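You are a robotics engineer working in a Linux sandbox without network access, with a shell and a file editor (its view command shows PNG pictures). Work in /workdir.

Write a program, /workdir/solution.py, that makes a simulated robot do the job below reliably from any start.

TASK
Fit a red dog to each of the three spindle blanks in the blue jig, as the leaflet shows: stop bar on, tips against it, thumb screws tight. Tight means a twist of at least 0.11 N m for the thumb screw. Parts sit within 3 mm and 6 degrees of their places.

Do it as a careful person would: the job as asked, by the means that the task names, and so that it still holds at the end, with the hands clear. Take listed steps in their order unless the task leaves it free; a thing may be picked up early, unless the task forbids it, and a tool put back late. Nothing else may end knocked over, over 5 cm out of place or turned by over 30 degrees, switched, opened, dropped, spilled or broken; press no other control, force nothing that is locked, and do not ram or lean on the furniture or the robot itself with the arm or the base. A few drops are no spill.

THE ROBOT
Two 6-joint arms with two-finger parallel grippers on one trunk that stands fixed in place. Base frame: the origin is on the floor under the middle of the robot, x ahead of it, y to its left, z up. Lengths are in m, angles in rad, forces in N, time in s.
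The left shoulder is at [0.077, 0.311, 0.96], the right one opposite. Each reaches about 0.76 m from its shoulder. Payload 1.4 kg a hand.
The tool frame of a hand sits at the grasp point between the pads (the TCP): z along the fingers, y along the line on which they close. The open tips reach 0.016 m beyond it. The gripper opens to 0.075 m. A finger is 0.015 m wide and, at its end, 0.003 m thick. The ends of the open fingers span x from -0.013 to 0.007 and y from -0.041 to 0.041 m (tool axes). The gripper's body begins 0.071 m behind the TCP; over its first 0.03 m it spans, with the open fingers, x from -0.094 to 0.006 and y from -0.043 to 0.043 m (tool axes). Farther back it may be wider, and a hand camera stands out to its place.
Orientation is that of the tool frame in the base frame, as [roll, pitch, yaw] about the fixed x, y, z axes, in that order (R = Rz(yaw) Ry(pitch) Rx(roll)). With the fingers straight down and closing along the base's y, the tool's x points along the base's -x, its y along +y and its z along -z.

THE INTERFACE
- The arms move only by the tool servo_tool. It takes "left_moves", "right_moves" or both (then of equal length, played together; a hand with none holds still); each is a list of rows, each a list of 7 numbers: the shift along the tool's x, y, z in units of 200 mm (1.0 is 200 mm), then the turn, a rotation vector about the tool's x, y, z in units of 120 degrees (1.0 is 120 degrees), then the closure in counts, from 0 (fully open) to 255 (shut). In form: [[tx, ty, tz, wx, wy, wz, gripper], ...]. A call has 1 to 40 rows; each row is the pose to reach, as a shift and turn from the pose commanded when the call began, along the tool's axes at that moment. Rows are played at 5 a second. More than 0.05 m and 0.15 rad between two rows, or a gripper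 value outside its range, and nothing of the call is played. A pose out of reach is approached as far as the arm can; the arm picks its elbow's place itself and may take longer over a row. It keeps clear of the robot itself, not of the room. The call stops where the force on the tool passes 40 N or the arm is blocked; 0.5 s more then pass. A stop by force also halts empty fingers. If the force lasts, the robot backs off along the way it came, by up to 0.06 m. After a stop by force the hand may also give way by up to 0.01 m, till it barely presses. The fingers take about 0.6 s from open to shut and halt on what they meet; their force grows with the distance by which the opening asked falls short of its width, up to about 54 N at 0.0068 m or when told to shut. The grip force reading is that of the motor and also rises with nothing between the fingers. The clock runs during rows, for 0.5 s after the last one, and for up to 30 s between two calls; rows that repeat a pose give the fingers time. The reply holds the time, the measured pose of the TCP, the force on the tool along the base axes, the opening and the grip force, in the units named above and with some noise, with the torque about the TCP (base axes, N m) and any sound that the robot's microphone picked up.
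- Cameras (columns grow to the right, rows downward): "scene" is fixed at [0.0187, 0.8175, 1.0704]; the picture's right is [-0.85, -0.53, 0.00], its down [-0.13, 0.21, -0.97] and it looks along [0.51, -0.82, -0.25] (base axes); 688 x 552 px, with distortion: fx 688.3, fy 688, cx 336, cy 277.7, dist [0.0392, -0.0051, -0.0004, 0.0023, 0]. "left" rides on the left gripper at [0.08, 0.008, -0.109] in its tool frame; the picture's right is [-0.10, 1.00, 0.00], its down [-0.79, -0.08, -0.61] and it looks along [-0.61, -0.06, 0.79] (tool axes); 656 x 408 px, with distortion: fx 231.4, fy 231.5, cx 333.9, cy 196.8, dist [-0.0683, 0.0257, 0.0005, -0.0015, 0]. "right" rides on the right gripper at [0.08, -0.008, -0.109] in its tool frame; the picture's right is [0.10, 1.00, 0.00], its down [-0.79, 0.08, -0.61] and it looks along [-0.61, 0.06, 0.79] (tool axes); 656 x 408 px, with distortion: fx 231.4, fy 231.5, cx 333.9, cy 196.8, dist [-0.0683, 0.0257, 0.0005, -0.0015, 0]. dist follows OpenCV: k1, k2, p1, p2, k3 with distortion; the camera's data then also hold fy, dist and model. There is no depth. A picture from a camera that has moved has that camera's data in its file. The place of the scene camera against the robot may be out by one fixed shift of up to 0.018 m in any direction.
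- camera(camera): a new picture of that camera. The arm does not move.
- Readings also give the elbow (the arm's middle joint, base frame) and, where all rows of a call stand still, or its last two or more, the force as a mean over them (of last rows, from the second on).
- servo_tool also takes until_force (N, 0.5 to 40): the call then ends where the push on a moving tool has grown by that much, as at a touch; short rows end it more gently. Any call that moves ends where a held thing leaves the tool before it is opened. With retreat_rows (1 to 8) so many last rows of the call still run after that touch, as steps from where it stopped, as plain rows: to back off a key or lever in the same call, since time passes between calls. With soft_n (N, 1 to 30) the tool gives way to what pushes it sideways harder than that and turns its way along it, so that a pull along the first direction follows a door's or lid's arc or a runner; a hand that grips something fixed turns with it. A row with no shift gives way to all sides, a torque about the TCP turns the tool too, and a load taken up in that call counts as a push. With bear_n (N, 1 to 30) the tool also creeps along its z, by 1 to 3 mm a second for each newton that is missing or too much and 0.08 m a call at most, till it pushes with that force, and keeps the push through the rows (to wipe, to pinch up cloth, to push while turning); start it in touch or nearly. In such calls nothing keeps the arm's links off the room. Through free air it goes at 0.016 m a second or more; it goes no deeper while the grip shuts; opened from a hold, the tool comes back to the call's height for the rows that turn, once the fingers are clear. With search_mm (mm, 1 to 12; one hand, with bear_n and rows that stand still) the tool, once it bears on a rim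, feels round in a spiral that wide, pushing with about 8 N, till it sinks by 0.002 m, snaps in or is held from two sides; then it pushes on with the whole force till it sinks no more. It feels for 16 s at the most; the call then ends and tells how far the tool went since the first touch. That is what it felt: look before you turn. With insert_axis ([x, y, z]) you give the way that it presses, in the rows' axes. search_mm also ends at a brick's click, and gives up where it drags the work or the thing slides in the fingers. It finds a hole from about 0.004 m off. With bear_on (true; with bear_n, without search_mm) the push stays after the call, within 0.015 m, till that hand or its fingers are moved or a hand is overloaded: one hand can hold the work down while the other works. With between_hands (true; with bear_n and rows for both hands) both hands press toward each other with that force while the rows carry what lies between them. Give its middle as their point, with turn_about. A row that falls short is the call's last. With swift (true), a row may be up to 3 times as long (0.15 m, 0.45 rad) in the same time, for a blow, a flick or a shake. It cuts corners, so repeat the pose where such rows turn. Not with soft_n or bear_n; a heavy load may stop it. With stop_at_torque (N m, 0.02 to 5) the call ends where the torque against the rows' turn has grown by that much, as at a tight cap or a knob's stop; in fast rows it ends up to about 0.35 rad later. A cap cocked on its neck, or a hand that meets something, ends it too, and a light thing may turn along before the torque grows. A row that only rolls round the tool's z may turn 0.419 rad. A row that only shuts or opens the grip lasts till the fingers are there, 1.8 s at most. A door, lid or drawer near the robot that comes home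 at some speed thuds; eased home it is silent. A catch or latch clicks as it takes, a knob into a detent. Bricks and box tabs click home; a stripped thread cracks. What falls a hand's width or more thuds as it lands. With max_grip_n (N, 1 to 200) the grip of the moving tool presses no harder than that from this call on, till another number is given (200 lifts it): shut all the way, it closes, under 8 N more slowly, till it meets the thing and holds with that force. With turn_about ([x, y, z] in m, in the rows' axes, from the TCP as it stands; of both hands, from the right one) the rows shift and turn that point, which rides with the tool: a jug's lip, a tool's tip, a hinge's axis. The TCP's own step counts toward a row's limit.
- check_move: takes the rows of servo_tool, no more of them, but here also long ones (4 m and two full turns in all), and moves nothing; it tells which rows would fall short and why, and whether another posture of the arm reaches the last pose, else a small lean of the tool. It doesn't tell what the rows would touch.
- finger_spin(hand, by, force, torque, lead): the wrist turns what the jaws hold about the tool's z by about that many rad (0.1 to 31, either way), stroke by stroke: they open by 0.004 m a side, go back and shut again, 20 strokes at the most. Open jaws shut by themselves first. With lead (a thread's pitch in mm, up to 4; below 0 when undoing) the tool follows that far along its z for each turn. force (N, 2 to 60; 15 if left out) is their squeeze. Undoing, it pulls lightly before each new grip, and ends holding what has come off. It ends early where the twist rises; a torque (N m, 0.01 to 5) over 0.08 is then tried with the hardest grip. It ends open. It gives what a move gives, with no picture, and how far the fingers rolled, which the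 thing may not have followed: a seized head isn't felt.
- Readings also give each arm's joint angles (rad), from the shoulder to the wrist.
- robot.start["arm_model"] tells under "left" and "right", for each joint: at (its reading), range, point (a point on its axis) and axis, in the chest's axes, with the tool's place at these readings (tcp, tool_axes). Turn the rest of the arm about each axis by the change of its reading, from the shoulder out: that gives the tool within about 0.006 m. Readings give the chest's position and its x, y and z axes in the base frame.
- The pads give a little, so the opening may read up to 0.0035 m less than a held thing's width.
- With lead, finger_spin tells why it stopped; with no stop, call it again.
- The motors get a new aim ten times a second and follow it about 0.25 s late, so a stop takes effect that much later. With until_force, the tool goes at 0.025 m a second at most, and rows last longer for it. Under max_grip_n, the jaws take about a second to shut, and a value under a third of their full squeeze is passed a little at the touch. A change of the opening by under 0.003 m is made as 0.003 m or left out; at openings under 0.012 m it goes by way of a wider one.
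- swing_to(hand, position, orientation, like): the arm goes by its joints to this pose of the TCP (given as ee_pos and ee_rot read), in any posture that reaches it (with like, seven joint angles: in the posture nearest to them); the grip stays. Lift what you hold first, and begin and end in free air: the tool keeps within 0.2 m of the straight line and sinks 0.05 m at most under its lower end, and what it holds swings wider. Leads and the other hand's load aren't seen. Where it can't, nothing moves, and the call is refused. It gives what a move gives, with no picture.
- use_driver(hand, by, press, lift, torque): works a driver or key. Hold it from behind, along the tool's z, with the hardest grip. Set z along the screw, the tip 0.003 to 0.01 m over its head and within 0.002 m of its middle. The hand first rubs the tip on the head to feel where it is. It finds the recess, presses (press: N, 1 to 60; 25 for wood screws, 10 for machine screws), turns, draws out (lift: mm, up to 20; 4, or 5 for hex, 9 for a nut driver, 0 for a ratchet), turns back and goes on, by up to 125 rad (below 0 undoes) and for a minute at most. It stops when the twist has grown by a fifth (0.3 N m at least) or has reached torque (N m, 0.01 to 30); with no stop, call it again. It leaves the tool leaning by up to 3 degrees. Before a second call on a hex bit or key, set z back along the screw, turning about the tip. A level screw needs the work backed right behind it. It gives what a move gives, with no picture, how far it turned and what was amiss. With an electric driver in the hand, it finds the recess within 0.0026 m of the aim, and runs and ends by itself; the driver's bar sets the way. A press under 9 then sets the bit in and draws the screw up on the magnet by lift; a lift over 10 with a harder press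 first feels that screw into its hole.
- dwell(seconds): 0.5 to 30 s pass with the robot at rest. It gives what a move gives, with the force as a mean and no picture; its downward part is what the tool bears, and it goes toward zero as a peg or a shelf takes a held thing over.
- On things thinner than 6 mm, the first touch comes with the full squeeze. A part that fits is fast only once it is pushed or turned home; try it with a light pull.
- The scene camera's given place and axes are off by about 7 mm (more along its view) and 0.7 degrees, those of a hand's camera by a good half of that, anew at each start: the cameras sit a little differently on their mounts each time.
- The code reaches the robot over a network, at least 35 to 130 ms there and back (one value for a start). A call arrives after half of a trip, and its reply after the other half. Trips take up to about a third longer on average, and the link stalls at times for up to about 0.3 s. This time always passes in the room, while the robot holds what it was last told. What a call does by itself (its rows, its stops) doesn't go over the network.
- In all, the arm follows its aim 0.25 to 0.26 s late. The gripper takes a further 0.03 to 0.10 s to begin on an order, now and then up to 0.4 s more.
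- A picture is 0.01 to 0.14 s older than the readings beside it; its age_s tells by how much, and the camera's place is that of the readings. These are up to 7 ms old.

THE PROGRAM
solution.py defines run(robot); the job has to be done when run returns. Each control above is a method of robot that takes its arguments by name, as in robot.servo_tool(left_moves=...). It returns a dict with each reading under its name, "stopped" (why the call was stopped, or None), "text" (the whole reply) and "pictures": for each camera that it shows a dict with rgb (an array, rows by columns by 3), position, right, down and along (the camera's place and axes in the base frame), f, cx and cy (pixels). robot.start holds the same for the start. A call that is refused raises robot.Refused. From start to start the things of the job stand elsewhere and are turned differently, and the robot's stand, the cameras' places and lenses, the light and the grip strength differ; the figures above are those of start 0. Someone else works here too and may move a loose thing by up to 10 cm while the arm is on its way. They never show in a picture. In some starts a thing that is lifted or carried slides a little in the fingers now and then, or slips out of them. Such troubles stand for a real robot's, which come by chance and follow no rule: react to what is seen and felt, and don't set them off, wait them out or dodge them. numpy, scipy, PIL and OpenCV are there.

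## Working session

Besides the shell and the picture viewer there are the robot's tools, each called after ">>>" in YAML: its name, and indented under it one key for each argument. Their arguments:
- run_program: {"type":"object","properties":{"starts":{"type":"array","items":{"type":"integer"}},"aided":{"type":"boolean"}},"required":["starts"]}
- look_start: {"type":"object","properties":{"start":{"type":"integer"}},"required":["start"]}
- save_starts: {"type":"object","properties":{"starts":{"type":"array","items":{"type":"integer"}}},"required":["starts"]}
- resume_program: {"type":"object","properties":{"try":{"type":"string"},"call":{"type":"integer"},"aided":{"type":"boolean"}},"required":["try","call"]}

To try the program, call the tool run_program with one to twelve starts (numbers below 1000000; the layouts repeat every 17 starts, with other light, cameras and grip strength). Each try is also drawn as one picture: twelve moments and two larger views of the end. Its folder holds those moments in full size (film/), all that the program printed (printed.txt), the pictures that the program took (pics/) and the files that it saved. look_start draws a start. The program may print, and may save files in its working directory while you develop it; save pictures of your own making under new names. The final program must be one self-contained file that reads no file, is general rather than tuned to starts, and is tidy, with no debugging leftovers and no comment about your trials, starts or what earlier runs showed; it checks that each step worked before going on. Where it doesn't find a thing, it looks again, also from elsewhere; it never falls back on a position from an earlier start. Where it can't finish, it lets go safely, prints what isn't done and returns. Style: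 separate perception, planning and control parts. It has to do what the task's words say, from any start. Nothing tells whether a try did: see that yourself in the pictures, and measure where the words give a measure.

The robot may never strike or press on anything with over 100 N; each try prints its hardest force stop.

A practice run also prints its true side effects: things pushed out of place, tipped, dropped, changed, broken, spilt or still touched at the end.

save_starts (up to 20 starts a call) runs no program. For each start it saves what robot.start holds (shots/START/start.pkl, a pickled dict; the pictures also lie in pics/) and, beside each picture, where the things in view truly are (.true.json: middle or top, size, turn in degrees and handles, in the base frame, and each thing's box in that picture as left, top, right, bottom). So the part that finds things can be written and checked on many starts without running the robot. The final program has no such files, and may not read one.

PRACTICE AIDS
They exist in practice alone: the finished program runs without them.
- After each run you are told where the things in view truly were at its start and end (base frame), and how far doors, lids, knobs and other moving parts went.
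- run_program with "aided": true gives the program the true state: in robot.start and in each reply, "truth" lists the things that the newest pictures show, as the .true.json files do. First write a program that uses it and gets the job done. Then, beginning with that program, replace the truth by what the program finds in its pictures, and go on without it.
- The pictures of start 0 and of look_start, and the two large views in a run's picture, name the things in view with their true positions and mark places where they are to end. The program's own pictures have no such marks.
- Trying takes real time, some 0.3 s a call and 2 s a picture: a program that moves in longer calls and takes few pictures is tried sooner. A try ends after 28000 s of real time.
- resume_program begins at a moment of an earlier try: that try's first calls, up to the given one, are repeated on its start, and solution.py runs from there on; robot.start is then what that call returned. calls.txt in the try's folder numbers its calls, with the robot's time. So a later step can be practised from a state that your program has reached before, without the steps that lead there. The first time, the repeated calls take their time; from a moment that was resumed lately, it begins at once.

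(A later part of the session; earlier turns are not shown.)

```bash
cd /workdir; cat src/40_scene.py src/50_paths.py
```

```text
# ======================================================================================
# Perception: the things on the table
# ======================================================================================

@dataclass
class Kind:
    """What to expect of a kind of thing: number, colour, and the ways in which it can lie."""
    count: int
    colour: str
    attitudes: tuple = (np.eye(4),)
    period: float = 360 * DEG
    area: float = 0.0


FITTINGS = {'jig': Kind(1, 'blue', area=0.004), 'leaflet': Kind(1, 'white', area=0.01),
            'dog board': Kind(1, 'wood', area=0.006), 'blank board': Kind(1, 'wood', area=0.006)}
PARTS = {'bar': Kind(1, 'yellow', (np.eye(4), turn(Y, 90 * DEG)), 180 * DEG, 4e-4),
         'dog': Kind(3, 'red', (np.eye(4), turn(Y, 90 * DEG), turn(X, DOG_ON_EDGE)), 360 * DEG, 8e-5),
         'screw': Kind(3, 'yellow', tuple(turn(Y, np.array([0, 45, 70, 93, 180]) * DEG)),
                       360 * DEG, 8e-5),
         'blank': Kind(3, 'steel', (turn(Y, 90 * DEG),), 360 * DEG, 3e-4)}
BOARDS = ('dog board', 'blank board')
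WORK_AREA = np.array([(0.2, -0.62), (0.95, 0.66)])
SETTLED = stiffness(np.array([0.02, 0.02, 0.3]) * DEG, np.array([1, 1, 0.02]) * MM)
STRAYING_CAMERA = stiffness(0.6 * DEG, 3 * MM)
ON_TABLE = stiffness(np.array([0.02, 0.02, 10]) * DEG, np.array([15, 15, 0.02]) * MM)


def on_level(shot, pixel, height):
    ray = shot.ray(pixel)
    return shot.eye + ray * (height - shot.eye[2]) / min(ray[2], -1e-3)


def in_work_area(point):
    return bool(np.all((point[:2] > WORK_AREA[0]) & (point[:2] < WORK_AREA[1])))


def best_few(guesses, count, distance, angle):
    """The best rated of (rating, pose) pairs, leaving out those that are nearly alike."""
    kept = []
    for _, pose in sorted(guesses, key=lambda guess: -guess[0]):
        twists = [twist_between(pose, other) for other in kept]
        if all(norm(t[:3]) > angle or norm(t[3:]) > distance for t in twists):
            kept.append(pose)
            if len(kept) == count:
                break
    return kept


def try_poses(shots, kind, poses, offsets, scenery, slack):
    """Rates each pose at the best of some offsets."""
    guesses = []
    for pose in poses:
        ratings = rate_guesses(shots, Thing(kind, pose), offsets, scenery, slack)
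        guesses.append((ratings.max(), shift(offsets[ratings.argmax()]) @ pose))
    return guesses


def free_notches(things):
    """The poses of blanks in those notches of their board in which none is known to lie."""
    places = [board.pose @ shift(np.array([0, y, RACK_HEIGHT]) * MM) @ turn(Y, 90 * DEG)
              for board in things if board.kind == 'blank board' for y in RACK_Y]
    return [place for place in places
            if all(norm(thing.middle - place[:3, 3]) > 0.03 for thing in things if thing.kind == 'blank')]


class Scene:
    """All that is known to be on the table; a held part is not among it."""

    def __init__(self):
        self.things = []

    def all(self, *kinds):
        return [thing for thing in self.things if thing.kind in kinds]

    def one(self, kind):
        return next(iter(self.all(kind)), None)

    def loose(self, kind):
        return [part for part in self.all(kind) if not part.seated]

    def others(self, *things):
        return [thing for thing in self.things if thing not in things]

    def blobs(self, shot, kind, height):
        """Area and middle pixel of the patches of a kind's colour that nothing known explains."""
        alike = [thing for thing in self.things
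                 if thing.kind == 'leaflet' or kind.colour in thing.shape.colours]
        mask = shot.colour(kind.colour) & ~shot.covered & ~shot.silhouette(alike + shot.bystanders, 4)
        mask = cv2.morphologyEx(mask.astype(np.uint8), cv2.MORPH_CLOSE, np.ones((3, 3)))
        _, _, boxes, middles = cv2.connectedComponentsWithStats(mask)
        found = []
        for count, pixel in zip(boxes[1:, cv2.CC_STAT_AREA], middles[1:]):
            if count > 25:
                point = on_level(shot, pixel, height)
                depth = (point - shot.eye) @ shot.pose[:3, 2]
                if in_work_area(point) and count * (depth / shot.lens[0, 0]) ** 2 > kind.area:
                    found.append((count, pixel))
        return found

    def close_in(self, shot, name, pose, scenery):
        """Fits the jig, a board or the leaflet to one picture, from within a centimetre."""
        near = np.arange(-12, 13, 2) * MM
        _, pose = max(try_poses([shot], name, pose @ turn(Z, np.arange(-6, 7, 2) * DEG),
                                grid(near, near, [0]), scenery, 2), key=lambda guess: guess[0])
        fit = align([shot], [Thing(name, pose)], [ON_TABLE], scenery, (8, 6, 4, 3, 2, 2),
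                    [10 * ROUGH_CAMERA])
        enough = fit.support[0] / (fit.support[0] + 0.05 * len(SHAPES[name].points))
        seen = inv(fit.poses[0]) @ fit.poses[1]
        colours = colour_match([shot], Thing(name, shot.pose @ seen), scenery)
        return fit.match[0] * enough * min(1.0, 0.5 + min(colours.values())), pose, seen

    def find_fittings(self, names, shot):
        """Looks for the jig, or for the boards, in each near patch of their colour."""
        height, wide = TABLE_TOP + 0.02, np.arange(-90, 91, 9) * MM
        for _, pixel in sorted(self.blobs(shot, FITTINGS[names[0]], height),
                               key=lambda blob: -blob[0])[:3]:
            anchor = np.r_[on_level(shot, pixel, height)[:2], TABLE_TOP]
            if all(self.one(name) for name in names) or norm(anchor - shot.eye) > 0.5:
                continue
            rated = []
            for name in names:
                looks = 'full ' + name if name in BOARDS else name
                poses = (shift(anchor) @ turn(Z, np.arange(0, 360, 8) * DEG)
                         @ shift(-SHAPES[name].middle * [1, 1, 0]))
                coarse = try_poses([shot], looks, poses, grid(wide, wide, [0]), self.things, 5)
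                poses = best_few(coarse, 5, 1.0, 20 * DEG)
                rated += [(*self.close_in(shot, looks, pose, self.things)[:2], name)
                          for pose in poses + [pose @ turn(Z, np.pi) for pose in poses[:2]]]
            rated.sort(key=lambda entry: -entry[0])
            quality, pose, name = rated[0]
            runner_up = max(rival for rival, other, kind in rated
                            if kind != name or other[:3, 0] @ pose[:3, 0] < 0.9)
            self.note('fitting', name, quality, [(round(runner_up,2),)])
            if quality > max(0.62, runner_up + 0.06) and not self.one(name):
                self.things.append(Thing(name, pose))

    def find_leaflet(self, shots):
        """Looks for the white sheet that stands behind the work."""
        behind = grid((0.75, 0.85), np.arange(-0.4, 0.41, 0.1), TABLE_TOP + np.array([0, 0.1, 0.2]))
        views = sorted(shots, key=lambda shot: -shot.cells(shot.pixels(behind))[2].sum())[:9]
        poses = shift([0.75, 0, TABLE_TOP]) @ turn(Z, np.arange(-35, 36, 5) * DEG)
        offsets = grid(np.arange(-150, 151, 8), np.arange(-400, 401, 12), [0]) * MM
        guesses = try_poses(views, 'leaflet', poses, offsets, self.things, 5)
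        fits = [align(views, [Thing('leaflet', pose)], [ON_TABLE], self.things, (12, 9, 7, 5, 4, 3))
                for pose in best_few(guesses, 4, 0.03, 2 * DEG)]
        fit = max(fits, key=lambda fit: fit.match[0])
        self.note('leaflet', fit.match, fit.support, len(views))
        if fit.match[0] > 0.55:
            self.things.append(Thing('leaflet', fit.poses[-1]))

    def note(self, *a):
        pass

    def sight(self, shot, fitting, spread):
        """A fitting's pose as one picture shows it, for the calibration; None if unclear."""
        scenery = self.others(fitting)
        wide = np.linspace(-spread, spread, 2 * round(spread / 0.006) + 1)
        guesses = try_poses([shot], fitting.kind, fitting.pose @ turn(Z, np.array([-5, 0, 5]) * DEG),
                            grid(wide, wide, [0]), scenery, 4)
        quality, _, seen = max((self.close_in(shot, fitting.kind, pose, scenery)
                                for pose in best_few(guesses, 2, 0.012, 1)), key=lambda e: e[0])
        self.note('sight', shot.side, fitting.kind, round(quality, 2))
        if quality < 0.58:
            return None
        fit = align([shot], [fitting.at(shot.pose @ seen)], [FIXED], (), (3, 2), [ROUGH_CAMERA])
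        return Sighting(shot.readings, fitting, inv(fit.poses[0]) @ shot.pose @ seen, fit.weights[0])

    def register(self, shots):
        """Corrects the camera poses by the jig and the boards, and forgets a board that has gone."""
        marks = self.all('jig', 'dog board', 'blank board')
        fit = align(shots, marks, [FIXED if m.kind == 'jig' else SETTLED for m in marks],
                    self.others(*marks))
        gone = [mark for mark, match, support in zip(marks, fit.match, fit.support)
                if mark.kind != 'jig' and match < 0.35 and support > 0.4 * len(mark.shape.points)]
        if gone:
            self.things = self.others(*gone)
            for shot in shots:
                self.find_fittings(BOARDS, shot)
            return
        for shot, pose, weight in zip(shots, fit.poses, fit.weights):
            shot.pose, shot.weight = pose, weight
        for mark, pose, match in zip(marks, fit.poses[len(shots):], fit.match):
            if mark.kind in BOARDS and match > 0.6:
                mark.pose = pose

    def measure(self, shots, part, weight=FREE, reaches=(5, 3, 2, 2)):
        """Fits a part; gives its pose, the quality of the fit and the edge points behind it."""
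        scenery = self.others(part)
        fit = align(shots, [part], [weight], scenery, reaches)
        colour = colour_match(shots, part.at(fit.poses[-1]), scenery)[PARTS[part.kind].colour]
        return fit.poses[-1], fit.match[0] * min(1.0, colour / 0.75), fit.support[0]

    def locate(self, shot, scenery=()):
        """Corrects a camera's pose by the jig, what is seated on it and the boards."""
        marks = self.all('jig', *BOARDS) + [part for part in self.all('bar', 'dog', 'blank') if part.seated]
        scenery, start = self.others(*marks) + list(scenery), shot.pose
        weights = [SETTLED if mark.kind in BOARDS else FIXED for mark in marks]

        def fit_from(pose):
            shot.pose = pose
            fit = align([shot], marks, weights, scenery, (6, 4, 3, 2, 2), [STRAYING_CAMERA])
            return fit.match @ fit.support / (fit.support.sum() + 10), fit

        fits = [fit_from(start)]
        if fits[0][0] < 0.75:
            offsets = grid(*[np.arange(-14, 15, 2) * MM] * 3)
            ratings = sum(rate_guesses([shot], mark, offsets, self.others(mark), 2) for mark in marks[:3])
            fits += map(fit_from, best_few(zip(ratings, shift(-offsets) @ start), 3, 0.005, 1))
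        match, fit = max(fits, key=lambda entry: entry[0])
        self.note('locate', shot.side, [m for m, _ in fits], fit.support, twist_between(start, fit.poses[0]))
        shot.pose, shot.weight = (fit.poses[0], fit.weights[0]) if match > 0.5 else (start, STRAYING_CAMERA)

    def track(self, shots, part, weight, others=()):
        """Fits a part from where it is expected, else from the best of some other poses."""
        scenery = self.others(part)
        fits = [align(shots, [part], [weight], scenery, (3, 3, 2, 2))]
        if fits[0].match[0] < 0.85:
            near = np.arange(-6, 7, 1.5) * MM
            guesses = try_poses(shots, part.kind, [part.pose, *others], grid(near, near, near), scenery, 1)
            fits += [align(shots, [part.at(pose)], [weight], scenery, (3, 3, 2, 2))
                     for pose in best_few(guesses, 4, 0.002, 3 * DEG)]
        fit = max(fits, key=lambda fit: fit.match[0] * fit.support[0] / (fit.support[0] + 10)
                  - 10 * norm((fit.poses[-1] - part.pose)[:3, 3]))
        self.note('track', part.kind, [(f.match[0].round(2), f.support[0]) for f in fits], twist_between(part.pose, fit.poses[-1]))
        if fit.match[0] < 0.5 or fit.support[0] < 20:
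            return False
        part.pose = fit.poses[-1]
        for shot, pose in zip(shots, fit.poses):
            shot.pose = pose
        return True

    def gauge_along(self, shots, part, pose, distances):
        """Moves a part to the likeliest of some distances along a pose's z, and gives that."""
        for shot in shots:
            self.locate(shot)
        ratings = rate_guesses(shots, part.at(pose), np.outer(distances, pose[:3, 2]), self.others(part), 1)
        part.pose = pose @ shift(distances[ratings.argmax()] * Z)
        return distances[ratings.argmax()]

    def spot(self, shot, pixel, shots, colour):
        """The point on a pixel's ray that has a colour in all pictures that show it."""
        points = np.array([on_level(shot, pixel, TABLE_TOP + h) for h in np.arange(4, 110, 2) * MM])
        free = np.min([t.shape.distances(carry(inv(t.pose), points), 0.05)
                       for t in self.all(*FITTINGS) + [FURNITURE]], axis=0)
        votes = np.where(unhidden(shot.eye, points, self.all(*FITTINGS)) & (free > 2 * MM), 0, -9.0)
        votes -= np.abs(free - 11 * MM) / 0.05
        for other in shots:
            row, column, inside = other.cells(other.pixels(points))
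            density = other.cached(colour, lambda: cv2.GaussianBlur(
                other.colour(colour).astype(np.float32), (0, 0), 4))
            seen = inside & unhidden(other.eye, points, self.all(*FITTINGS))
            votes += np.where(seen, density[row, column], 0.3)
        return points[votes.argmax()]

    def part_guesses(self, name, anchor, shots):
        kind, guesses = PARTS[name], []
        long = SHAPES[name].size > 0.05
        around = np.arange(-4, 5, 2) * MM
        for attitude in kind.attitudes:
            upright_screw = name == 'screw' and abs(attitude[2, 2]) > 0.99
            yaws = np.arange(0, 1e-3 if upright_screw else kind.period, (6 if long else 15) * DEG)
            for pose in shift(anchor) @ turn(Z, yaws) @ attitude:
                lengthwise = pose[:3, np.argmax(SHAPES[name].high - SHAPES[name].low)]
                slides = np.arange(-48, 49, 4) * MM if long else np.arange(-12, 13, 4) * MM \
                    if name == 'dog' else np.zeros(1)
                offsets = (slides[:, None, None] * lengthwise
                           + grid(around, around, around[::2])).reshape(-1, 3)
                guesses += try_poses(shots, name, [pose], offsets, self.things, 3 if long else 1)
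        return best_few(guesses, 5, 0.01, 25 * DEG)

    def adopt(self, name, poses, shots):
        """Takes in the best fit from some first guesses, if it is good, and gives it."""
        fits = [self.measure(shots, Thing(name, pose), reaches=(7, 5, 3, 2, 2)) for pose in poses]
        pose, quality, support = max(fits, key=lambda fit: fit[1] * fit[2] / (fit[2] + 30))
        self.note('adopt', name, quality, support, pstr(pose))
        if quality < 0.45 or support < 50:
            return None
        self.things.append(Thing(name, pose))
        return self.things[-1]

    def find_parts(self, name, shots, wanted):
        """Looks for parts of a kind until the scene has the wanted number."""
        kind, tried = PARTS[name], []
        for _ in range(8):
            if len(self.all(name)) >= wanted:
                return
            blobs = sorted(((count, shot, pixel) for shot in shots
                            for count, pixel in self.blobs(shot, kind, TABLE_TOP + 0.02)),
                           key=lambda blob: -blob[0])
            anchors = (self.spot(shot, pixel, shots, kind.colour) for _, shot, pixel in blobs)
            anchor = next((a for a in anchors if all(norm(a - b) > 0.012 for b in tried)), None)
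            if anchor is None:
                return
            tried.append(anchor)
            views = self.best_views(anchor, shots)
            self.adopt(name, self.part_guesses(name, anchor, views), views)

    def best_views(self, point, shots, count=3):
        """The nearest shots that show a point."""
        showing = [shot for shot in shots if shot.cells(shot.pixels(point))[2]
                   and unhidden(shot.eye, point[None] + 5 * MM * Z, self.all(*FITTINGS))[0]]
        return sorted(showing or shots, key=lambda shot: norm(shot.eye - point))[:count]

    def find_racked_blanks(self, shots, wanted):
        for place in free_notches(self.things):
            if len(self.all('blank')) < wanted:
                views = self.best_views(place[:3, 3], shots)
                slides = np.arange(-30, 31, 2)[:, None] * MM * place[:3, 2]
                guesses = try_poses(views, 'blank', [place, place @ turn(X, np.pi)], slides,
                                    self.things, 1)
                self.adopt('blank', [pose for _, pose in guesses], views)

    def update(self, shots, wanted):
        """Brings the scene up to date with new pictures; wanted tells the parts not in a hand."""
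        self.register(shots)
        for part in self.all(*PARTS):
            views = [shot for shot in shots if norm(shot.eye - part.middle) < 0.32]
            if views and not part.seated:
                pose, quality, support = self.measure(views, part)
                if support > 80 and quality < 0.35:
                    self.things.remove(part)
                elif support > 80 and quality > 0.5 and len(views) > 1:
                    part.pose = pose
        self.find_racked_blanks(shots, wanted['blank'])
        for name in PARTS:
            self.find_parts(name, shots, wanted[name])
# ======================================================================================
# Planning: clearance, routes and viewpoints
# ======================================================================================

WIDE_OPEN = 0.075
JOINT_MARGIN = 0.1
ARMS_APART = 0.035


def resample(chain, waypoints, stride, swing):
    """Joint angles along waypoints, in even steps of at most a stride and a swing of the tool."""
    waypoints = np.array(waypoints)
    fine = np.concatenate([np.linspace(a, b, int(np.abs(b - a).max() / 0.1) + 1, endpoint=False)
                           for a, b in zip(waypoints, waypoints[1:])] + [waypoints[-1:]])
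    poses = chain.tool(fine)
    twists = twist_between(poses[:-1], poses[1:])
    effort = np.r_[0, np.cumsum(np.maximum(norm(twists[:, 3:], axis=1) / stride,
                                           norm(twists[:, :3], axis=1) / swing) + 1e-9)]
    marks = np.linspace(0, effort[-1], int(np.ceil(effort[-1])) + 1)
    return np.array([np.interp(marks, effort, column) for column in fine.T]).T


def straight(start, end):
    """Poses along a straight line from one pose to another."""
    twist = twist_between(start, end)
    count = int(max(norm(twist[3:]) / 0.004, norm(twist[:3]) / 0.04)) + 2
    return np.array([nudge(start, twist * share) for share in np.linspace(0, 1, count)])


def rest_joints(chain):
    return chain.joints(shift([0.26, 0.44 * chain.sign, 1.0]) @ FINGERS_DOWN)


class Mover:
    """An arm as the planner sees it: with its opening and its load, among obstacles."""

    def __init__(self, chain, gap, obstacles, other_arm, load=None):
        self.chain, self.obstacles, self.other_arm = chain, obstacles, other_arm
        self.things = hand_things(np.eye(4), gap) + ([load] if load else [])
        self.points = skin_of(self.things)

    def room(self, joints, limit):
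        _, elbow, wrist, _, tool = self.chain.links(joints)
        links = skin_of([Thing('forearm', elbow), Thing('wrist', wrist)])
        points = np.r_[carry(tool, self.points), links]
        return min(distances(points, self.obstacles, limit).min(),
                   distances(points, self.other_arm, limit + 2 * ARMS_APART).min() - ARMS_APART)

    def rough_rooms(self, tools, limit):
        """An upper bound of the room at many tool poses, by a few points of the hand."""
        few = self.points[ConvexHull(self.points).vertices[::4]]
        points = (few @ np.swapaxes(tools[:, :3, :3], 1, 2) + tools[:, None, :3, 3]).reshape(-1, 3)
        rooms = np.minimum(distances(points, self.obstacles, limit),
                           distances(points, self.other_arm, limit + 2 * ARMS_APART) - ARMS_APART)
        return rooms.reshape(len(tools), -1).min(1)

    def is_clear(self, waypoints, margin):
        """Whether a path keeps a margin, or else the room that its nearer end has."""
        path = resample(self.chain, waypoints, 0.012, 0.08)
        places = self.chain.tool(path)[:, :3, 3]
        ends = [(places[k], self.room(path[k], margin)) for k in (0, -1)]
        for joints, place in zip(path[1:-1], places[1:-1]):
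            needed = min(room - MM + 0.3 * norm(place - end) for end, room in ends)
            if self.room(joints, margin) < min(needed, margin - MM):
                return False
        return True

    def exits(self, joints):
        """Postures by which to leave a posture or come to it: ever higher ones, then roomy ones."""
        lifts = np.clip(joints + np.outer((0, 0.06, 0.12, 0.2, 0.3, 0.45), (0, -1, 0, 1, 0, 0)),
                        JOINT_LOW + 0.05, JOINT_HIGH - 0.05)
        steps = self.chain.joints(shift(0.05 * grid((-1, 0, 1), (-1, 0, 1), [1])) @ self.chain.tool(joints))
        return [*lifts, *sorted(steps[joint_room(steps) > 0], key=lambda step: -self.room(step, 0.06))[:2]]

    def route(self, start, end):
        """Joint waypoints of a clear path, raised or drawn in as far as it takes."""
        pairs = sorted(itertools.product(enumerate(self.exits(start)), enumerate(self.exits(end))),
                       key=lambda pair: pair[0][0] + pair[1][0])
        first, last = (np.r_[joints[0], rest_joints(self.chain)[1:]] for joints in (start, end))
        options = [[start, out, back, end] for (_, out), (_, back) in pairs]
        options += [[start, out, *middle, back, end] for (j, out), (k, back) in pairs if j == k
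                    for middle in ([first], [last], [first, last])]
        for margin in (0.022, 0.012):
            for waypoints in options:
                if self.is_clear(waypoints, margin):
                    return waypoints
        raise Setback('no clear path')


def viewpoints(mover, mount, here, probes, reach, eyes=(), margin=0.03):
    """Joint angles, best first, from which a hand camera sees some points well.

    reach is the range of distances; the view is to differ from those of some other eyes.
    """
    random, count = np.random.default_rng(len(eyes)), 40000
    target = probes.mean(0)
    tilt, bearing = random.uniform(0, 65 * DEG, count), random.uniform(-np.pi, np.pi, count)
    tools = (turn(Z, bearing) @ turn(Y, tilt) @ turn(Z, random.uniform(-np.pi, np.pi, count))
             @ FINGERS_DOWN)
    aside, above = random.uniform(-0.7, 0.7, count), random.uniform(0.05, 0.6, count)
    sight = np.einsum('nij,nj->ni', (tools @ mount)[:, :3, :3],
                      unit(np.c_[aside, -above, np.ones(count)]))
    distance = random.uniform(*reach, count)
    tools[:, :3, 3] = target - sight * distance[:, None] - (tools @ mount)[:, :3, 3]
    cameras, joints = tools @ mount, mover.chain.joints(tools)
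    cost = 12 * distance + 0.3 * np.abs(joints - here).max(1) + 0.3 * tilt
    cost += np.abs(aside) * 0.7 + np.abs(above - 0.4) + 0.7 * sight[:, 2]
    for eye in eyes:
        cost += 3 * np.exp(-(angle_between(-sight, eye - target) / (45 * DEG)) ** 2)
    usable = np.nonzero((joint_room(joints) > JOINT_MARGIN) & (sight[:, 2] < -0.35)
                        & (tools[:, 2, 3] > TABLE_TOP + margin + 0.02))[0]
    usable, rated = usable[mover.rough_rooms(tools[usable], margin) >= margin], []
    for k in usable[np.argsort(cost[usable])][:1000]:
        tool, eye = tools[k], cameras[k, :3, 3]
        if mover.room(joints[k], margin) >= margin:
            own = [thing.at(tool @ thing.pose) for thing in mover.things if thing.kind != 'camera']
            local = carry(inv(cameras[k]), probes)
            seen = (np.abs(local[:, :2]) < local[:, 2:] * [1.25, 0.78]).all(1)
            seen &= unhidden(eye, probes, own + mover.obstacles + mover.other_arm)
            rated.append((cost[k] + 5 * (1 - seen.mean()), k))
            if len(rated) == 200 or (len(rated) > 5 and min(rated)[0] < cost[k]):
                break
    return [joints[k] for _, k in sorted(rated)[:6]]
```

```bash
cd /workdir; cat src/55_grips.py
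```

```text
# ======================================================================================
# Planning: grips and places
# ======================================================================================

@dataclass
class Grips:
    """Ways to hold a part: tool poses in the part's frame, widths, costs and the points held."""
    poses: np.ndarray
    widths: np.ndarray
    costs: np.ndarray
    points: np.ndarray = None


def grips_around(*spots, flips=(0, np.pi)):
    """Grips from all sides at (point, closing axis, width, depths, cost) spots, given in mm.

    A depth tells how far beyond the TCP the point lies; the deeper in the jaws, the better.
    """
    rows = []
    for point, axis, width, depths, cost in spots:
        point = np.array(point) * MM
        frame = shift(point) @ turn(np.cross(Y, axis), 90 * DEG)
        for depth, flip, angle in itertools.product(depths, flips, np.arange(0, 360, 6) * DEG):
            pad = np.array([min(0.35 * depth - 2, 2), 0, depth]) * MM
            rows.append((frame @ turn(Y, angle) @ turn(Z, flip) @ shift(-pad), width * MM,
                         cost + 0.008 * (depth ** 2 - min(depths) ** 2), point))
    return Grips(*map(np.array, zip(*rows)))


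SCREW_TIP = HEAD_HEIGHT / 2 - SCREW_LENGTH
GRIPS = {
    'bar': grips_around(*[((0, y, 0), axis, width, (6, 10, 15), abs(y) / 30)
                          for y in (0, 15, -15, 35, -35) for axis, width in ((X, 16), (Z, 22))]),
    'dog': grips_around(((0, 0, 2), X, 11.8, (3, 5, 7, 10, 13), 0),
                        ((0, 0, 0), Y, 24.2, (6, 9, 12), 2), ((0, 0, 13), Y, 14.1, (9, 12), 1.5)),
    'blank': grips_around(*[((0, 0, z), Y, 8, (5, 8, 11, 13), abs(z) / 50)
                            for z in (-40, -25, -13, -10, -7, -4, -1, 15, 32)],
                          ((0, 0, 59), Y, 11.6, (7, 11), 1.5), flips=[0]),
    'screw': grips_around(((0, 0, 0), Y, 21.8, (5, 7, 9, 11, 13), 0),
                          *[((0, 0, z), Y, 5, (10, 13), 2) for z in (-17, -23)],
                          ((0, 0, -12), Y, 10.4, (8, 11, 13), 2),
                          ((0, 0, -11.8), Z, SCREW_LENGTH, (9, 12), 3), flips=[0])}
ROLLS = turn(Z, np.arange(0, 360, 6) * DEG)
SYMMETRIES = {'bar': turn(np.array([0 * X, X, Y, Z]), np.pi), 'dog': ROLLS[::30],
              'blank': ROLLS, 'screw': ROLLS}

# A part that the jaws meet askew comes square with them as they shut: turns that it may take.
SKEWS = {'bar': grid([0], (-25, -17, -9, 0, 9, 17, 25), (-48, -36, -24, -12, 0, 12, 24, 36, 48)) * DEG,
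         'dog': grid([0], [-12, 0, 12], [-20, -10, 0, 10, 20]) * DEG,
         'blank': np.zeros((1, 3)), 'screw': np.zeros((1, 3))}


def hand_samples():
    """Points on the shut hand, sparser away from the tips, and their travel per metre of opening."""
    points = skin_of(hand_things(np.eye(4), 0))
    spread = skin_of(hand_things(np.eye(4), 1)) - points
    spacing = np.select([points[:, 2] > -0.012, points[:, 2] > -0.04], [0.003, 0.007], 0.014)
    cells = np.c_[(points / spacing[:, None]).round(), spread[:, 1], spacing]
    corners = ConvexHull(points + 0.02 * spread).vertices
    kept = np.union1d(np.unique(cells, axis=0, return_index=True)[1], corners)
    return points[kept], spread[kept]


HAND_POINTS, HAND_SPREAD = hand_samples()
HAND_ALLOWANCE = 0.04 * np.maximum(norm(HAND_POINTS, axis=1) - 0.02, 0)
HAND_CORNERS = ConvexHull(HAND_POINTS + 0.02 * HAND_SPREAD).vertices
LEAST_ROOM, AMPLE_ROOM = 1.0 * MM, 4 * MM
SIDE_ROOM = 4.5 * MM
TOUCH = 0.6 * MM
HOVER = 0.03


def hand_rooms(tools, gaps, obstacles):
    """The clearance of a hand at each of some tool poses, with an opening for each."""
    local = HAND_POINTS + gaps[:, None, None] * HAND_SPREAD
    points = local @ np.swapaxes(tools[:, :3, :3], 1, 2) + tools[:, None, :3, 3] + TOUCH * Z
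    rooms = distances(points.reshape(-1, 3), obstacles, 0.015).reshape(len(tools), -1)
    return (rooms - HAND_ALLOWANCE).min(1)


def way_out(tools):
    """The direction nearest to straight up in which open jaws can leave a part."""
    closing = tools[..., :3, 1]
    return unit(Z - closing * closing[..., 2:])


def posture_costs(chain, tools):
    """What speaks against tool poses: infinite where the arm cannot take them over the table."""
    lowest = (tools[..., 2, :3] @ (HAND_POINTS + 0.02 * HAND_SPREAD)[HAND_CORNERS].T).min(-1)
    usable = (tools[..., 2, 2] < -0.35) & (lowest + tools[..., 2, 3] > TABLE_TOP)
    room = np.full(usable.shape, -1.0)
    room[usable] = joint_room(chain.joints(tools[usable]))
    costs = 4 * np.maximum(0.35 - room, 0) + 0.6 * (1 + tools[..., 2, 2])
    return np.where(room > JOINT_MARGIN / 2, costs, np.inf)


def roomiest(paths, gaps, costs, obstacles):
    """Of some paths of an open hand, with their costs, the best one and its cost with clearance."""
    best, least = None, np.inf
    order = np.argsort(costs)[:min(np.isfinite(costs).sum(), 24)]
    for batch in np.array_split(order, [2, 8]):
        batch = batch[costs[batch] < least]
        rooms = np.full(len(batch), AMPLE_ROOM)
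        for stage in range(paths.shape[1]):
            fit = rooms > LEAST_ROOM
            if fit.any():
                rooms[fit] = np.minimum(rooms[fit], hand_rooms(
                    paths[batch[fit], stage], gaps[batch[fit]], obstacles))
        for k, room in zip(batch, rooms):
            total = costs[k] + 2 * (AMPLE_ROOM - room) ** 2 / (AMPLE_ROOM - LEAST_ROOM) ** 2
            if room > LEAST_ROOM and total < least:
                best, least = k, total
    return best, least


def with_ways_out(tools):
    """Each tool pose, and poses on the way out from it."""
    steps = np.array([0, 0.3, 0.6, 1])[:, None] * HOVER * way_out(tools)[:, None]
    return shift(steps) @ tools[:, None]


class Pickups:
    """The ways in which an arm can take up a part, unlike some that were tried in vain."""

    def __init__(self, chain, part, obstacles, tried=()):
        self.chain, self.part, self.obstacles = chain, part, obstacles
        self.grips, skews = GRIPS[part.kind], SKEWS[part.kind]
        pivots = shift(self.grips.points)[:, None]
        turns = ROLLS if SYMMETRIES[part.kind] is ROLLS else turn(skews)
        self.tools = part.pose @ pivots @ turns @ (inv(pivots) @ self.grips.poses[:, None])
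        slope = np.abs(self.tools[..., 2, 1])
        self.askew = (np.where(slope < 0.72, 1.5 * slope ** 2, np.inf)
                      + 6 * np.sum(skews ** 2, axis=1) + 2 * norm(skews, axis=1))
        for tool in tried:
            unlike = norm((self.tools - tool)[..., :3, :] * [1, 1, 1, 30], axis=(-2, -1))
            self.askew += 1.5 * np.exp(-(unlike / 0.7) ** 2)
        self.costs = posture_costs(chain, self.tools) + self.askew
        self.best = functools.cache(self.find_best)

    def find_best(self, number):
        """Tool pose, opening and cost of the best way to take a grip."""
        usable = np.isfinite(self.costs[number])
        tools = self.tools[number, usable]
        local = carry(self.part.pose, SKINS[self.part.kind][0]) - tools[:, None, :3, 3]
        x, y, z = np.moveaxis(local @ tools[:, :3, :3], -1, 0)
        between = (z < 0.017) & (x < 0.008) & (x > 0.9 * z - 0.021)
        low, high = np.where(between, y, 1).min(1), np.where(between, y, -1).max(1)
        tools, widths = tools @ shift((low + high)[:, None] / 2 * Y), high - low
        fouled = np.any((z < -0.055) & (x < 0.015), axis=1) | (widths < 0)
        if len(SKEWS[self.part.kind]) == 1:
            fouled |= np.abs(widths - self.grips.widths[number]) > MM
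        costs = np.where(fouled, np.inf, posture_costs(self.chain, tools) + self.askew[number, usable])
        tools, gaps = np.r_[tools, tools], np.r_[widths + 2 * SIDE_ROOM, widths + SIDE_ROOM]
        costs = np.where(gaps < WIDE_OPEN, np.r_[costs, costs + 1], np.inf)
        k, cost = roomiest(with_ways_out(tools), gaps, costs, self.obstacles)
        return (None, None, cost) if k is None else (tools[k], gaps[k], cost)


@dataclass
class Place:
    """Where a part is to go: its poses on the way in, from hovering to home.

    The part may be let go as much as drop above its home. It counts as being there within
    the leeway: an angle, a distance across its own z and one along it.
    """
    kind: str
    way: np.ndarray
    grip_costs: object = None
    drop: float = 0.0
    leeway: tuple = (4 * DEG, 1.8 * MM, 1.8 * MM)

    @property
    def pose(self):
        return self.way[-1]

    def home(self, pose):
        """Of the home poses that the part's symmetry makes alike, the one nearest to a pose."""
        if SYMMETRIES[self.kind] is ROLLS:
            local = inv(self.pose) @ pose
            return self.pose @ turn(Z, np.arctan2(local[1, 0] - local[0, 1], local[0, 0] + local[1, 1]))
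        homes = self.pose @ SYMMETRIES[self.kind]
        return homes[np.argmin(norm(twist_between(homes, pose)[:, :3], axis=1))]

    def holds(self, part):
        error = twist_between(np.eye(4), inv(self.home(part.pose)) @ part.pose)
        return all(norm(piece) < most for piece, most in zip(np.split(error, [3, 5]), self.leeway))


class Deliveries:
    """The ways in which an arm can bring a part to a place, for each of some grips."""

    def __init__(self, chain, place, grips, obstacles, may_drop=False):
        self.place, self.grips, self.obstacles = place, grips, obstacles
        self.drop = place.drop if may_drop else 0.0
        self.ways = place.way @ SYMMETRIES[place.kind][:, None]
        tools = shift([0 * Z, self.drop * Z]) @ self.ways[:, [0, -1]] @ grips.poses[:, None, None]
        self.costs = posture_costs(chain, tools).max(-1)
        if place.grip_costs:
            self.costs += place.grip_costs(tools[:, :, -1], self.ways[:, -1], self.costs)
        self.best = functools.cache(self.find_best)

    def find_best(self, number):
        """The part's poses on the best way in with a grip, and the cost."""
        tools = self.ways @ self.grips.poses[number]
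        paths = np.concatenate([with_ways_out(shift(self.drop * Z) @ tools[:, -1]), tools[:, :-1]], 1)
        gaps = np.full(len(tools), self.grips.widths[number] + SIDE_ROOM)
        k, cost = roomiest(paths, gaps, self.costs[number], self.obstacles)
        return None if k is None else self.ways[k], cost


@dataclass
class Transfer:
    """How to take a part: tool pose, opening, the expected hold, and where it is to go."""
    tool: np.ndarray
    opening: float
    grip: np.ndarray
    width: float
    place: Place
    cost: float


def best_transfer(pickups, deliveries, limit=np.inf):
    """The best grip that both takes a part up and brings it to a place, if there is one."""
    grips, best = pickups.grips, None
    reach_costs = pickups.costs.min(1)
    bounds = grips.costs + reach_costs + deliveries.costs.min(1)
    for number in np.argsort(bounds)[:300]:
        if bounds[number] >= limit:
            break
        cost = grips.costs[number] + deliveries.best(number)[1]
        if cost + reach_costs[number] < limit:
            tool, opening, taking = pickups.best(number)
            if cost + taking < limit:
                best = Transfer(tool, opening, grips.poses[number], grips.widths[number],
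                                deliveries.place, cost + taking)
                limit = best.cost - 0.1
    return best


# How a part may be set down to be taken anew: as it is let go, as it comes to rest, and the cost.
RESTS = {'bar': [(0 * X, 0 * X, 0), (90 * DEG * X, 90 * DEG * X, 4)],
         'dog': [(90 * DEG * Y, 90 * DEG * Y, 0), (DOG_ON_EDGE * X, DOG_ON_EDGE * X, 0.5)],
         'blank': [(89 * DEG * Y, 89 * DEG * Y, 0)],
         'screw': [(70 * DEG * Y, 70 * DEG * Y, 0), (90 * DEG * Y, 90 * DEG * Y, 1),
                   (112 * DEG * Y, 90 * DEG * Y, 3)]}
REGRIP_COST = 3.0


def free_spots(chain, part, obstacles):
    """Two spots on the table, within easy reach, with room for a part and a hand."""
    spots = grid(np.arange(0.34, 0.6, 0.02), np.arange(-0.54, 0.55, 0.02), [TABLE_TOP + 0.008])
    room = distances(spots, [thing for thing in obstacles if thing is not FURNITURE], 0.15)
    costs = (20 * np.abs(norm((spots - chain.base[:3, 3])[:, :2], axis=1) - 0.36)
             + 40 * np.maximum(part.shape.size + 0.06 - room, 0) + 2 * norm(spots - part.middle, axis=1))
    costs[room < part.shape.size + 0.015] = np.inf
    first = spots[costs.argmin()]
    costs[norm(spots - first, axis=1) < 0.1] = np.inf
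    return first, spots[costs.argmin()]


def on_table(kind, spot, attitude):
    lowest = carry(attitude, SKINS[kind][0])[:, 2].min()
    return shift([*spot[:2], TABLE_TOP - lowest]) @ attitude


def rests(chain, part, obstacles):
    """Poses in which a part may be let go, the poses in which it then lies, and the costs."""
    for notch in free_notches(obstacles) if part.kind == 'blank' else ():
        yield notch, notch, -1
    for spot, yaw, (*attitudes, cost) in itertools.product(
            free_spots(chain, part, obstacles), np.arange(0, 360, 45) * DEG, RESTS[part.kind]):
        yield *(on_table(part.kind, spot, turn(Z, yaw) @ turn(spin)) for spin in attitudes), cost


def staging_places(chains, part, deliveries, obstacles, limit=np.inf):
    """Places from which a part can be taken anew, with their costs, the best first."""
    places = []
    for chain, onward in zip(chains, deliveries):
        if np.isfinite(onward.costs.min()):
            for let_go, at_rest, cost in rests(chain, part, obstacles):
                second = best_transfer(Pickups(chain, part.at(at_rest), obstacles), onward, limit - cost)
                places.append((cost + REGRIP_COST + (second.cost if second else 3 * REGRIP_COST),
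                               Place(part.kind, lowering(let_go, 30), drop=6 * MM)))
    return sorted(places, key=lambda entry: entry[0])


def upright_releases(chain, load, obstacles):
    """Places at which an upright hand can let its load go just above the table, however it lies."""
    reach = skin_of([load] + hand_things(np.eye(4), 0))[:, 2].max() + 3 * MM
    for spot, yaw in itertools.product(free_spots(chain, load, obstacles), np.arange(0, 360, 60) * DEG):
        tool = shift([*spot[:2], TABLE_TOP + reach]) @ turn(Z, yaw) @ FINGERS_DOWN
        yield Place(load.kind, lowering(tool @ load.pose, 30))


def plan_transfer(chains, part, place, obstacles, tried):
    """The arm and the transfer that bring a part to a place, or to a spot where it can be taken anew."""
    grips, best, limit = GRIPS[part.kind], None, np.inf
    pickups = [Pickups(chain, part, obstacles, tried) for chain in chains]
    deliveries = [Deliveries(chain, place, grips, obstacles) for chain in chains]
    for k in range(len(chains)):
        transfer = best_transfer(pickups[k], deliveries[k], limit)
        if transfer:
            best, limit = (k, transfer), transfer.cost
    if limit < REGRIP_COST + 3:
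        return best
    for cost, aside in staging_places(chains, part, deliveries, obstacles, limit):
        for k, chain in enumerate(chains):
            if cost + 1 < limit and np.isfinite(pickups[k].costs.min()):
                first = best_transfer(pickups[k], Deliveries(chain, aside, grips, obstacles), limit - cost)
                if first:
                    best, limit = (k, first), first.cost + cost - 0.3
    if best is None:
        raise Setback('there is no way to grip the %s' % part.kind)
    return best


def lowering(pose, *heights):
    return shift(np.array(heights + (0,))[:, None] * MM * Z) @ pose


def bar_place(jig):
    home = jig.pose @ shift(np.array([0, PIN_Y, PIN_BLOCK_TOP + 11]) * MM) @ turn(Z, 90 * DEG)
    return Place('bar', lowering(home, 48, 35), drop=8 * MM)


def dog_place(jig, slot):
    home = jig.pose @ shift(np.array([slot, 0, BORE_HEIGHT]) * MM) @ turn(Z, 90 * DEG)
    return Place('dog', lowering(home, 54, 41), drop=12 * MM)


def blank_pose(jig, slot, short):
    """The pose of a blank whose tip is some mm short of the bar."""
    middle = np.array([slot, PIN_Y - 8 - BLANK_LENGTH / 2 - short, BLANK_HEIGHT]) * MM
    return jig.pose @ shift(middle) @ turn(X, 90 * DEG)


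def blank_place(jig, slot):
    """In the notches and through the dog; the last of the way is left to a push."""

    def between_plates(tools, parts, costs):
        along = np.einsum('gsj,sj->gs', tools[..., :3, 3] - parts[:, :3, 3], parts[:, :3, 2])
        return np.where((along > -0.02) & (along < 0.04), 0, 2)

    way = np.r_[lowering(blank_pose(jig, slot, 31), 25), [blank_pose(jig, slot, 7)]]
    return Place('blank', way, between_plates, leeway=(3 * DEG, 2.5 * MM, 11 * MM))


def plan_push(chain, home, obstacles):
    """Tool poses that bring shut fingertips from behind to the collar of a blank, and the cost."""
    ahead = -home[:3, 2]
    sideways, forward, face, twist = grid(np.arange(-45, 46, 15), (-12, 0, 12), (-90, 0, 90), (-15, 0, 15)).T
    upright = turn(Z, heading(ahead)) @ turn(X, sideways * DEG) @ turn(Y, forward * DEG) @ turn(X, np.pi)
    contact = np.where(face[:, None] == 0, (7, 0, 7), np.outer(-face / 90, 5 * Y) + (-2, 0, 7)) * MM
    tools = (shift(carry(home, BLANK_LENGTH / 2 * MM * Z)) @ upright @ turn(Z, (face + twist) * DEG)
             @ shift(-contact))
    paths = shift([HOVER * Z - 0.026 * ahead, -0.026 * ahead, -0.006 * ahead]) @ tools[:, None]
    costs = posture_costs(chain, paths).max(1) + (np.abs(forward) + np.abs(twist)) / 50
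    k, cost = roomiest(paths, np.zeros(len(paths)), costs, obstacles + [Thing('blank', home)])
    return None if k is None else [*paths[k, :2], tools[k]], cost


SCREW_START, SCREW_END = 7.0, 13.1


def screw_pose(dog, depth):
    """The pose of a screw whose tip is some mm below the top of a dog."""
    return dog.pose @ shift((DOG_TOP - SCREW_TIP - depth) * MM * Z)


def screw_depth(dog, pose):
    return DOG_TOP - carry(inv(dog.pose) @ pose, SCREW_TIP * MM * Z)[2] / MM


def screw_place(dog):
    def on_head(tools, parts, costs):
        return np.where(norm(tools[..., :3, 3] - parts[:, :3, 3], axis=-1) < 0.0115, 0, np.inf)

    return Place('screw', lowering(screw_pose(dog, SCREW_START), 28, 8), on_head,
                 leeway=(9 * DEG, 3.5 * MM, 8 * MM))


TURNING_GAP = 2 * (HEAD_RADIUS * MM + SIDE_ROOM)
LONGEST_STROKE = 24


def plan_strokes(chain, dog, obstacles):
    """Tool poses, in the screw's frame, of the best clockwise stroke on its head, and their merit."""
    best, most = None, 0.0
    ends = np.array([screw_pose(dog, depth) for depth in (SCREW_START - 15, SCREW_END + 2)])
    for tilt in np.arange(-48, 49, 8) * DEG:
        grips = ROLLS[::-1] @ turn(Y, np.pi + tilt) @ shift(np.array([0, 0, -8]) * MM)
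        tools = ends[:, None] @ grips
        costs = posture_costs(chain, tools).max(0)
        free = costs < 1.0
        if free.any():
            free[free] = hand_rooms(tools[1, free], np.full(free.sum(), TURNING_GAP), obstacles) > AMPLE_ROOM
        for first in np.nonzero(free)[0]:
            run = (first + np.arange(LONGEST_STROKE + 1)) % len(grips)
            run = run[np.cumprod(free[run]) > 0]
            merit = (len(run) - 1) * (1 - 0.5 * costs[run].mean()) * (1 - 0.3 * abs(tilt))
            if merit > most:
                best, most = grips[run], merit
    return best, most
```

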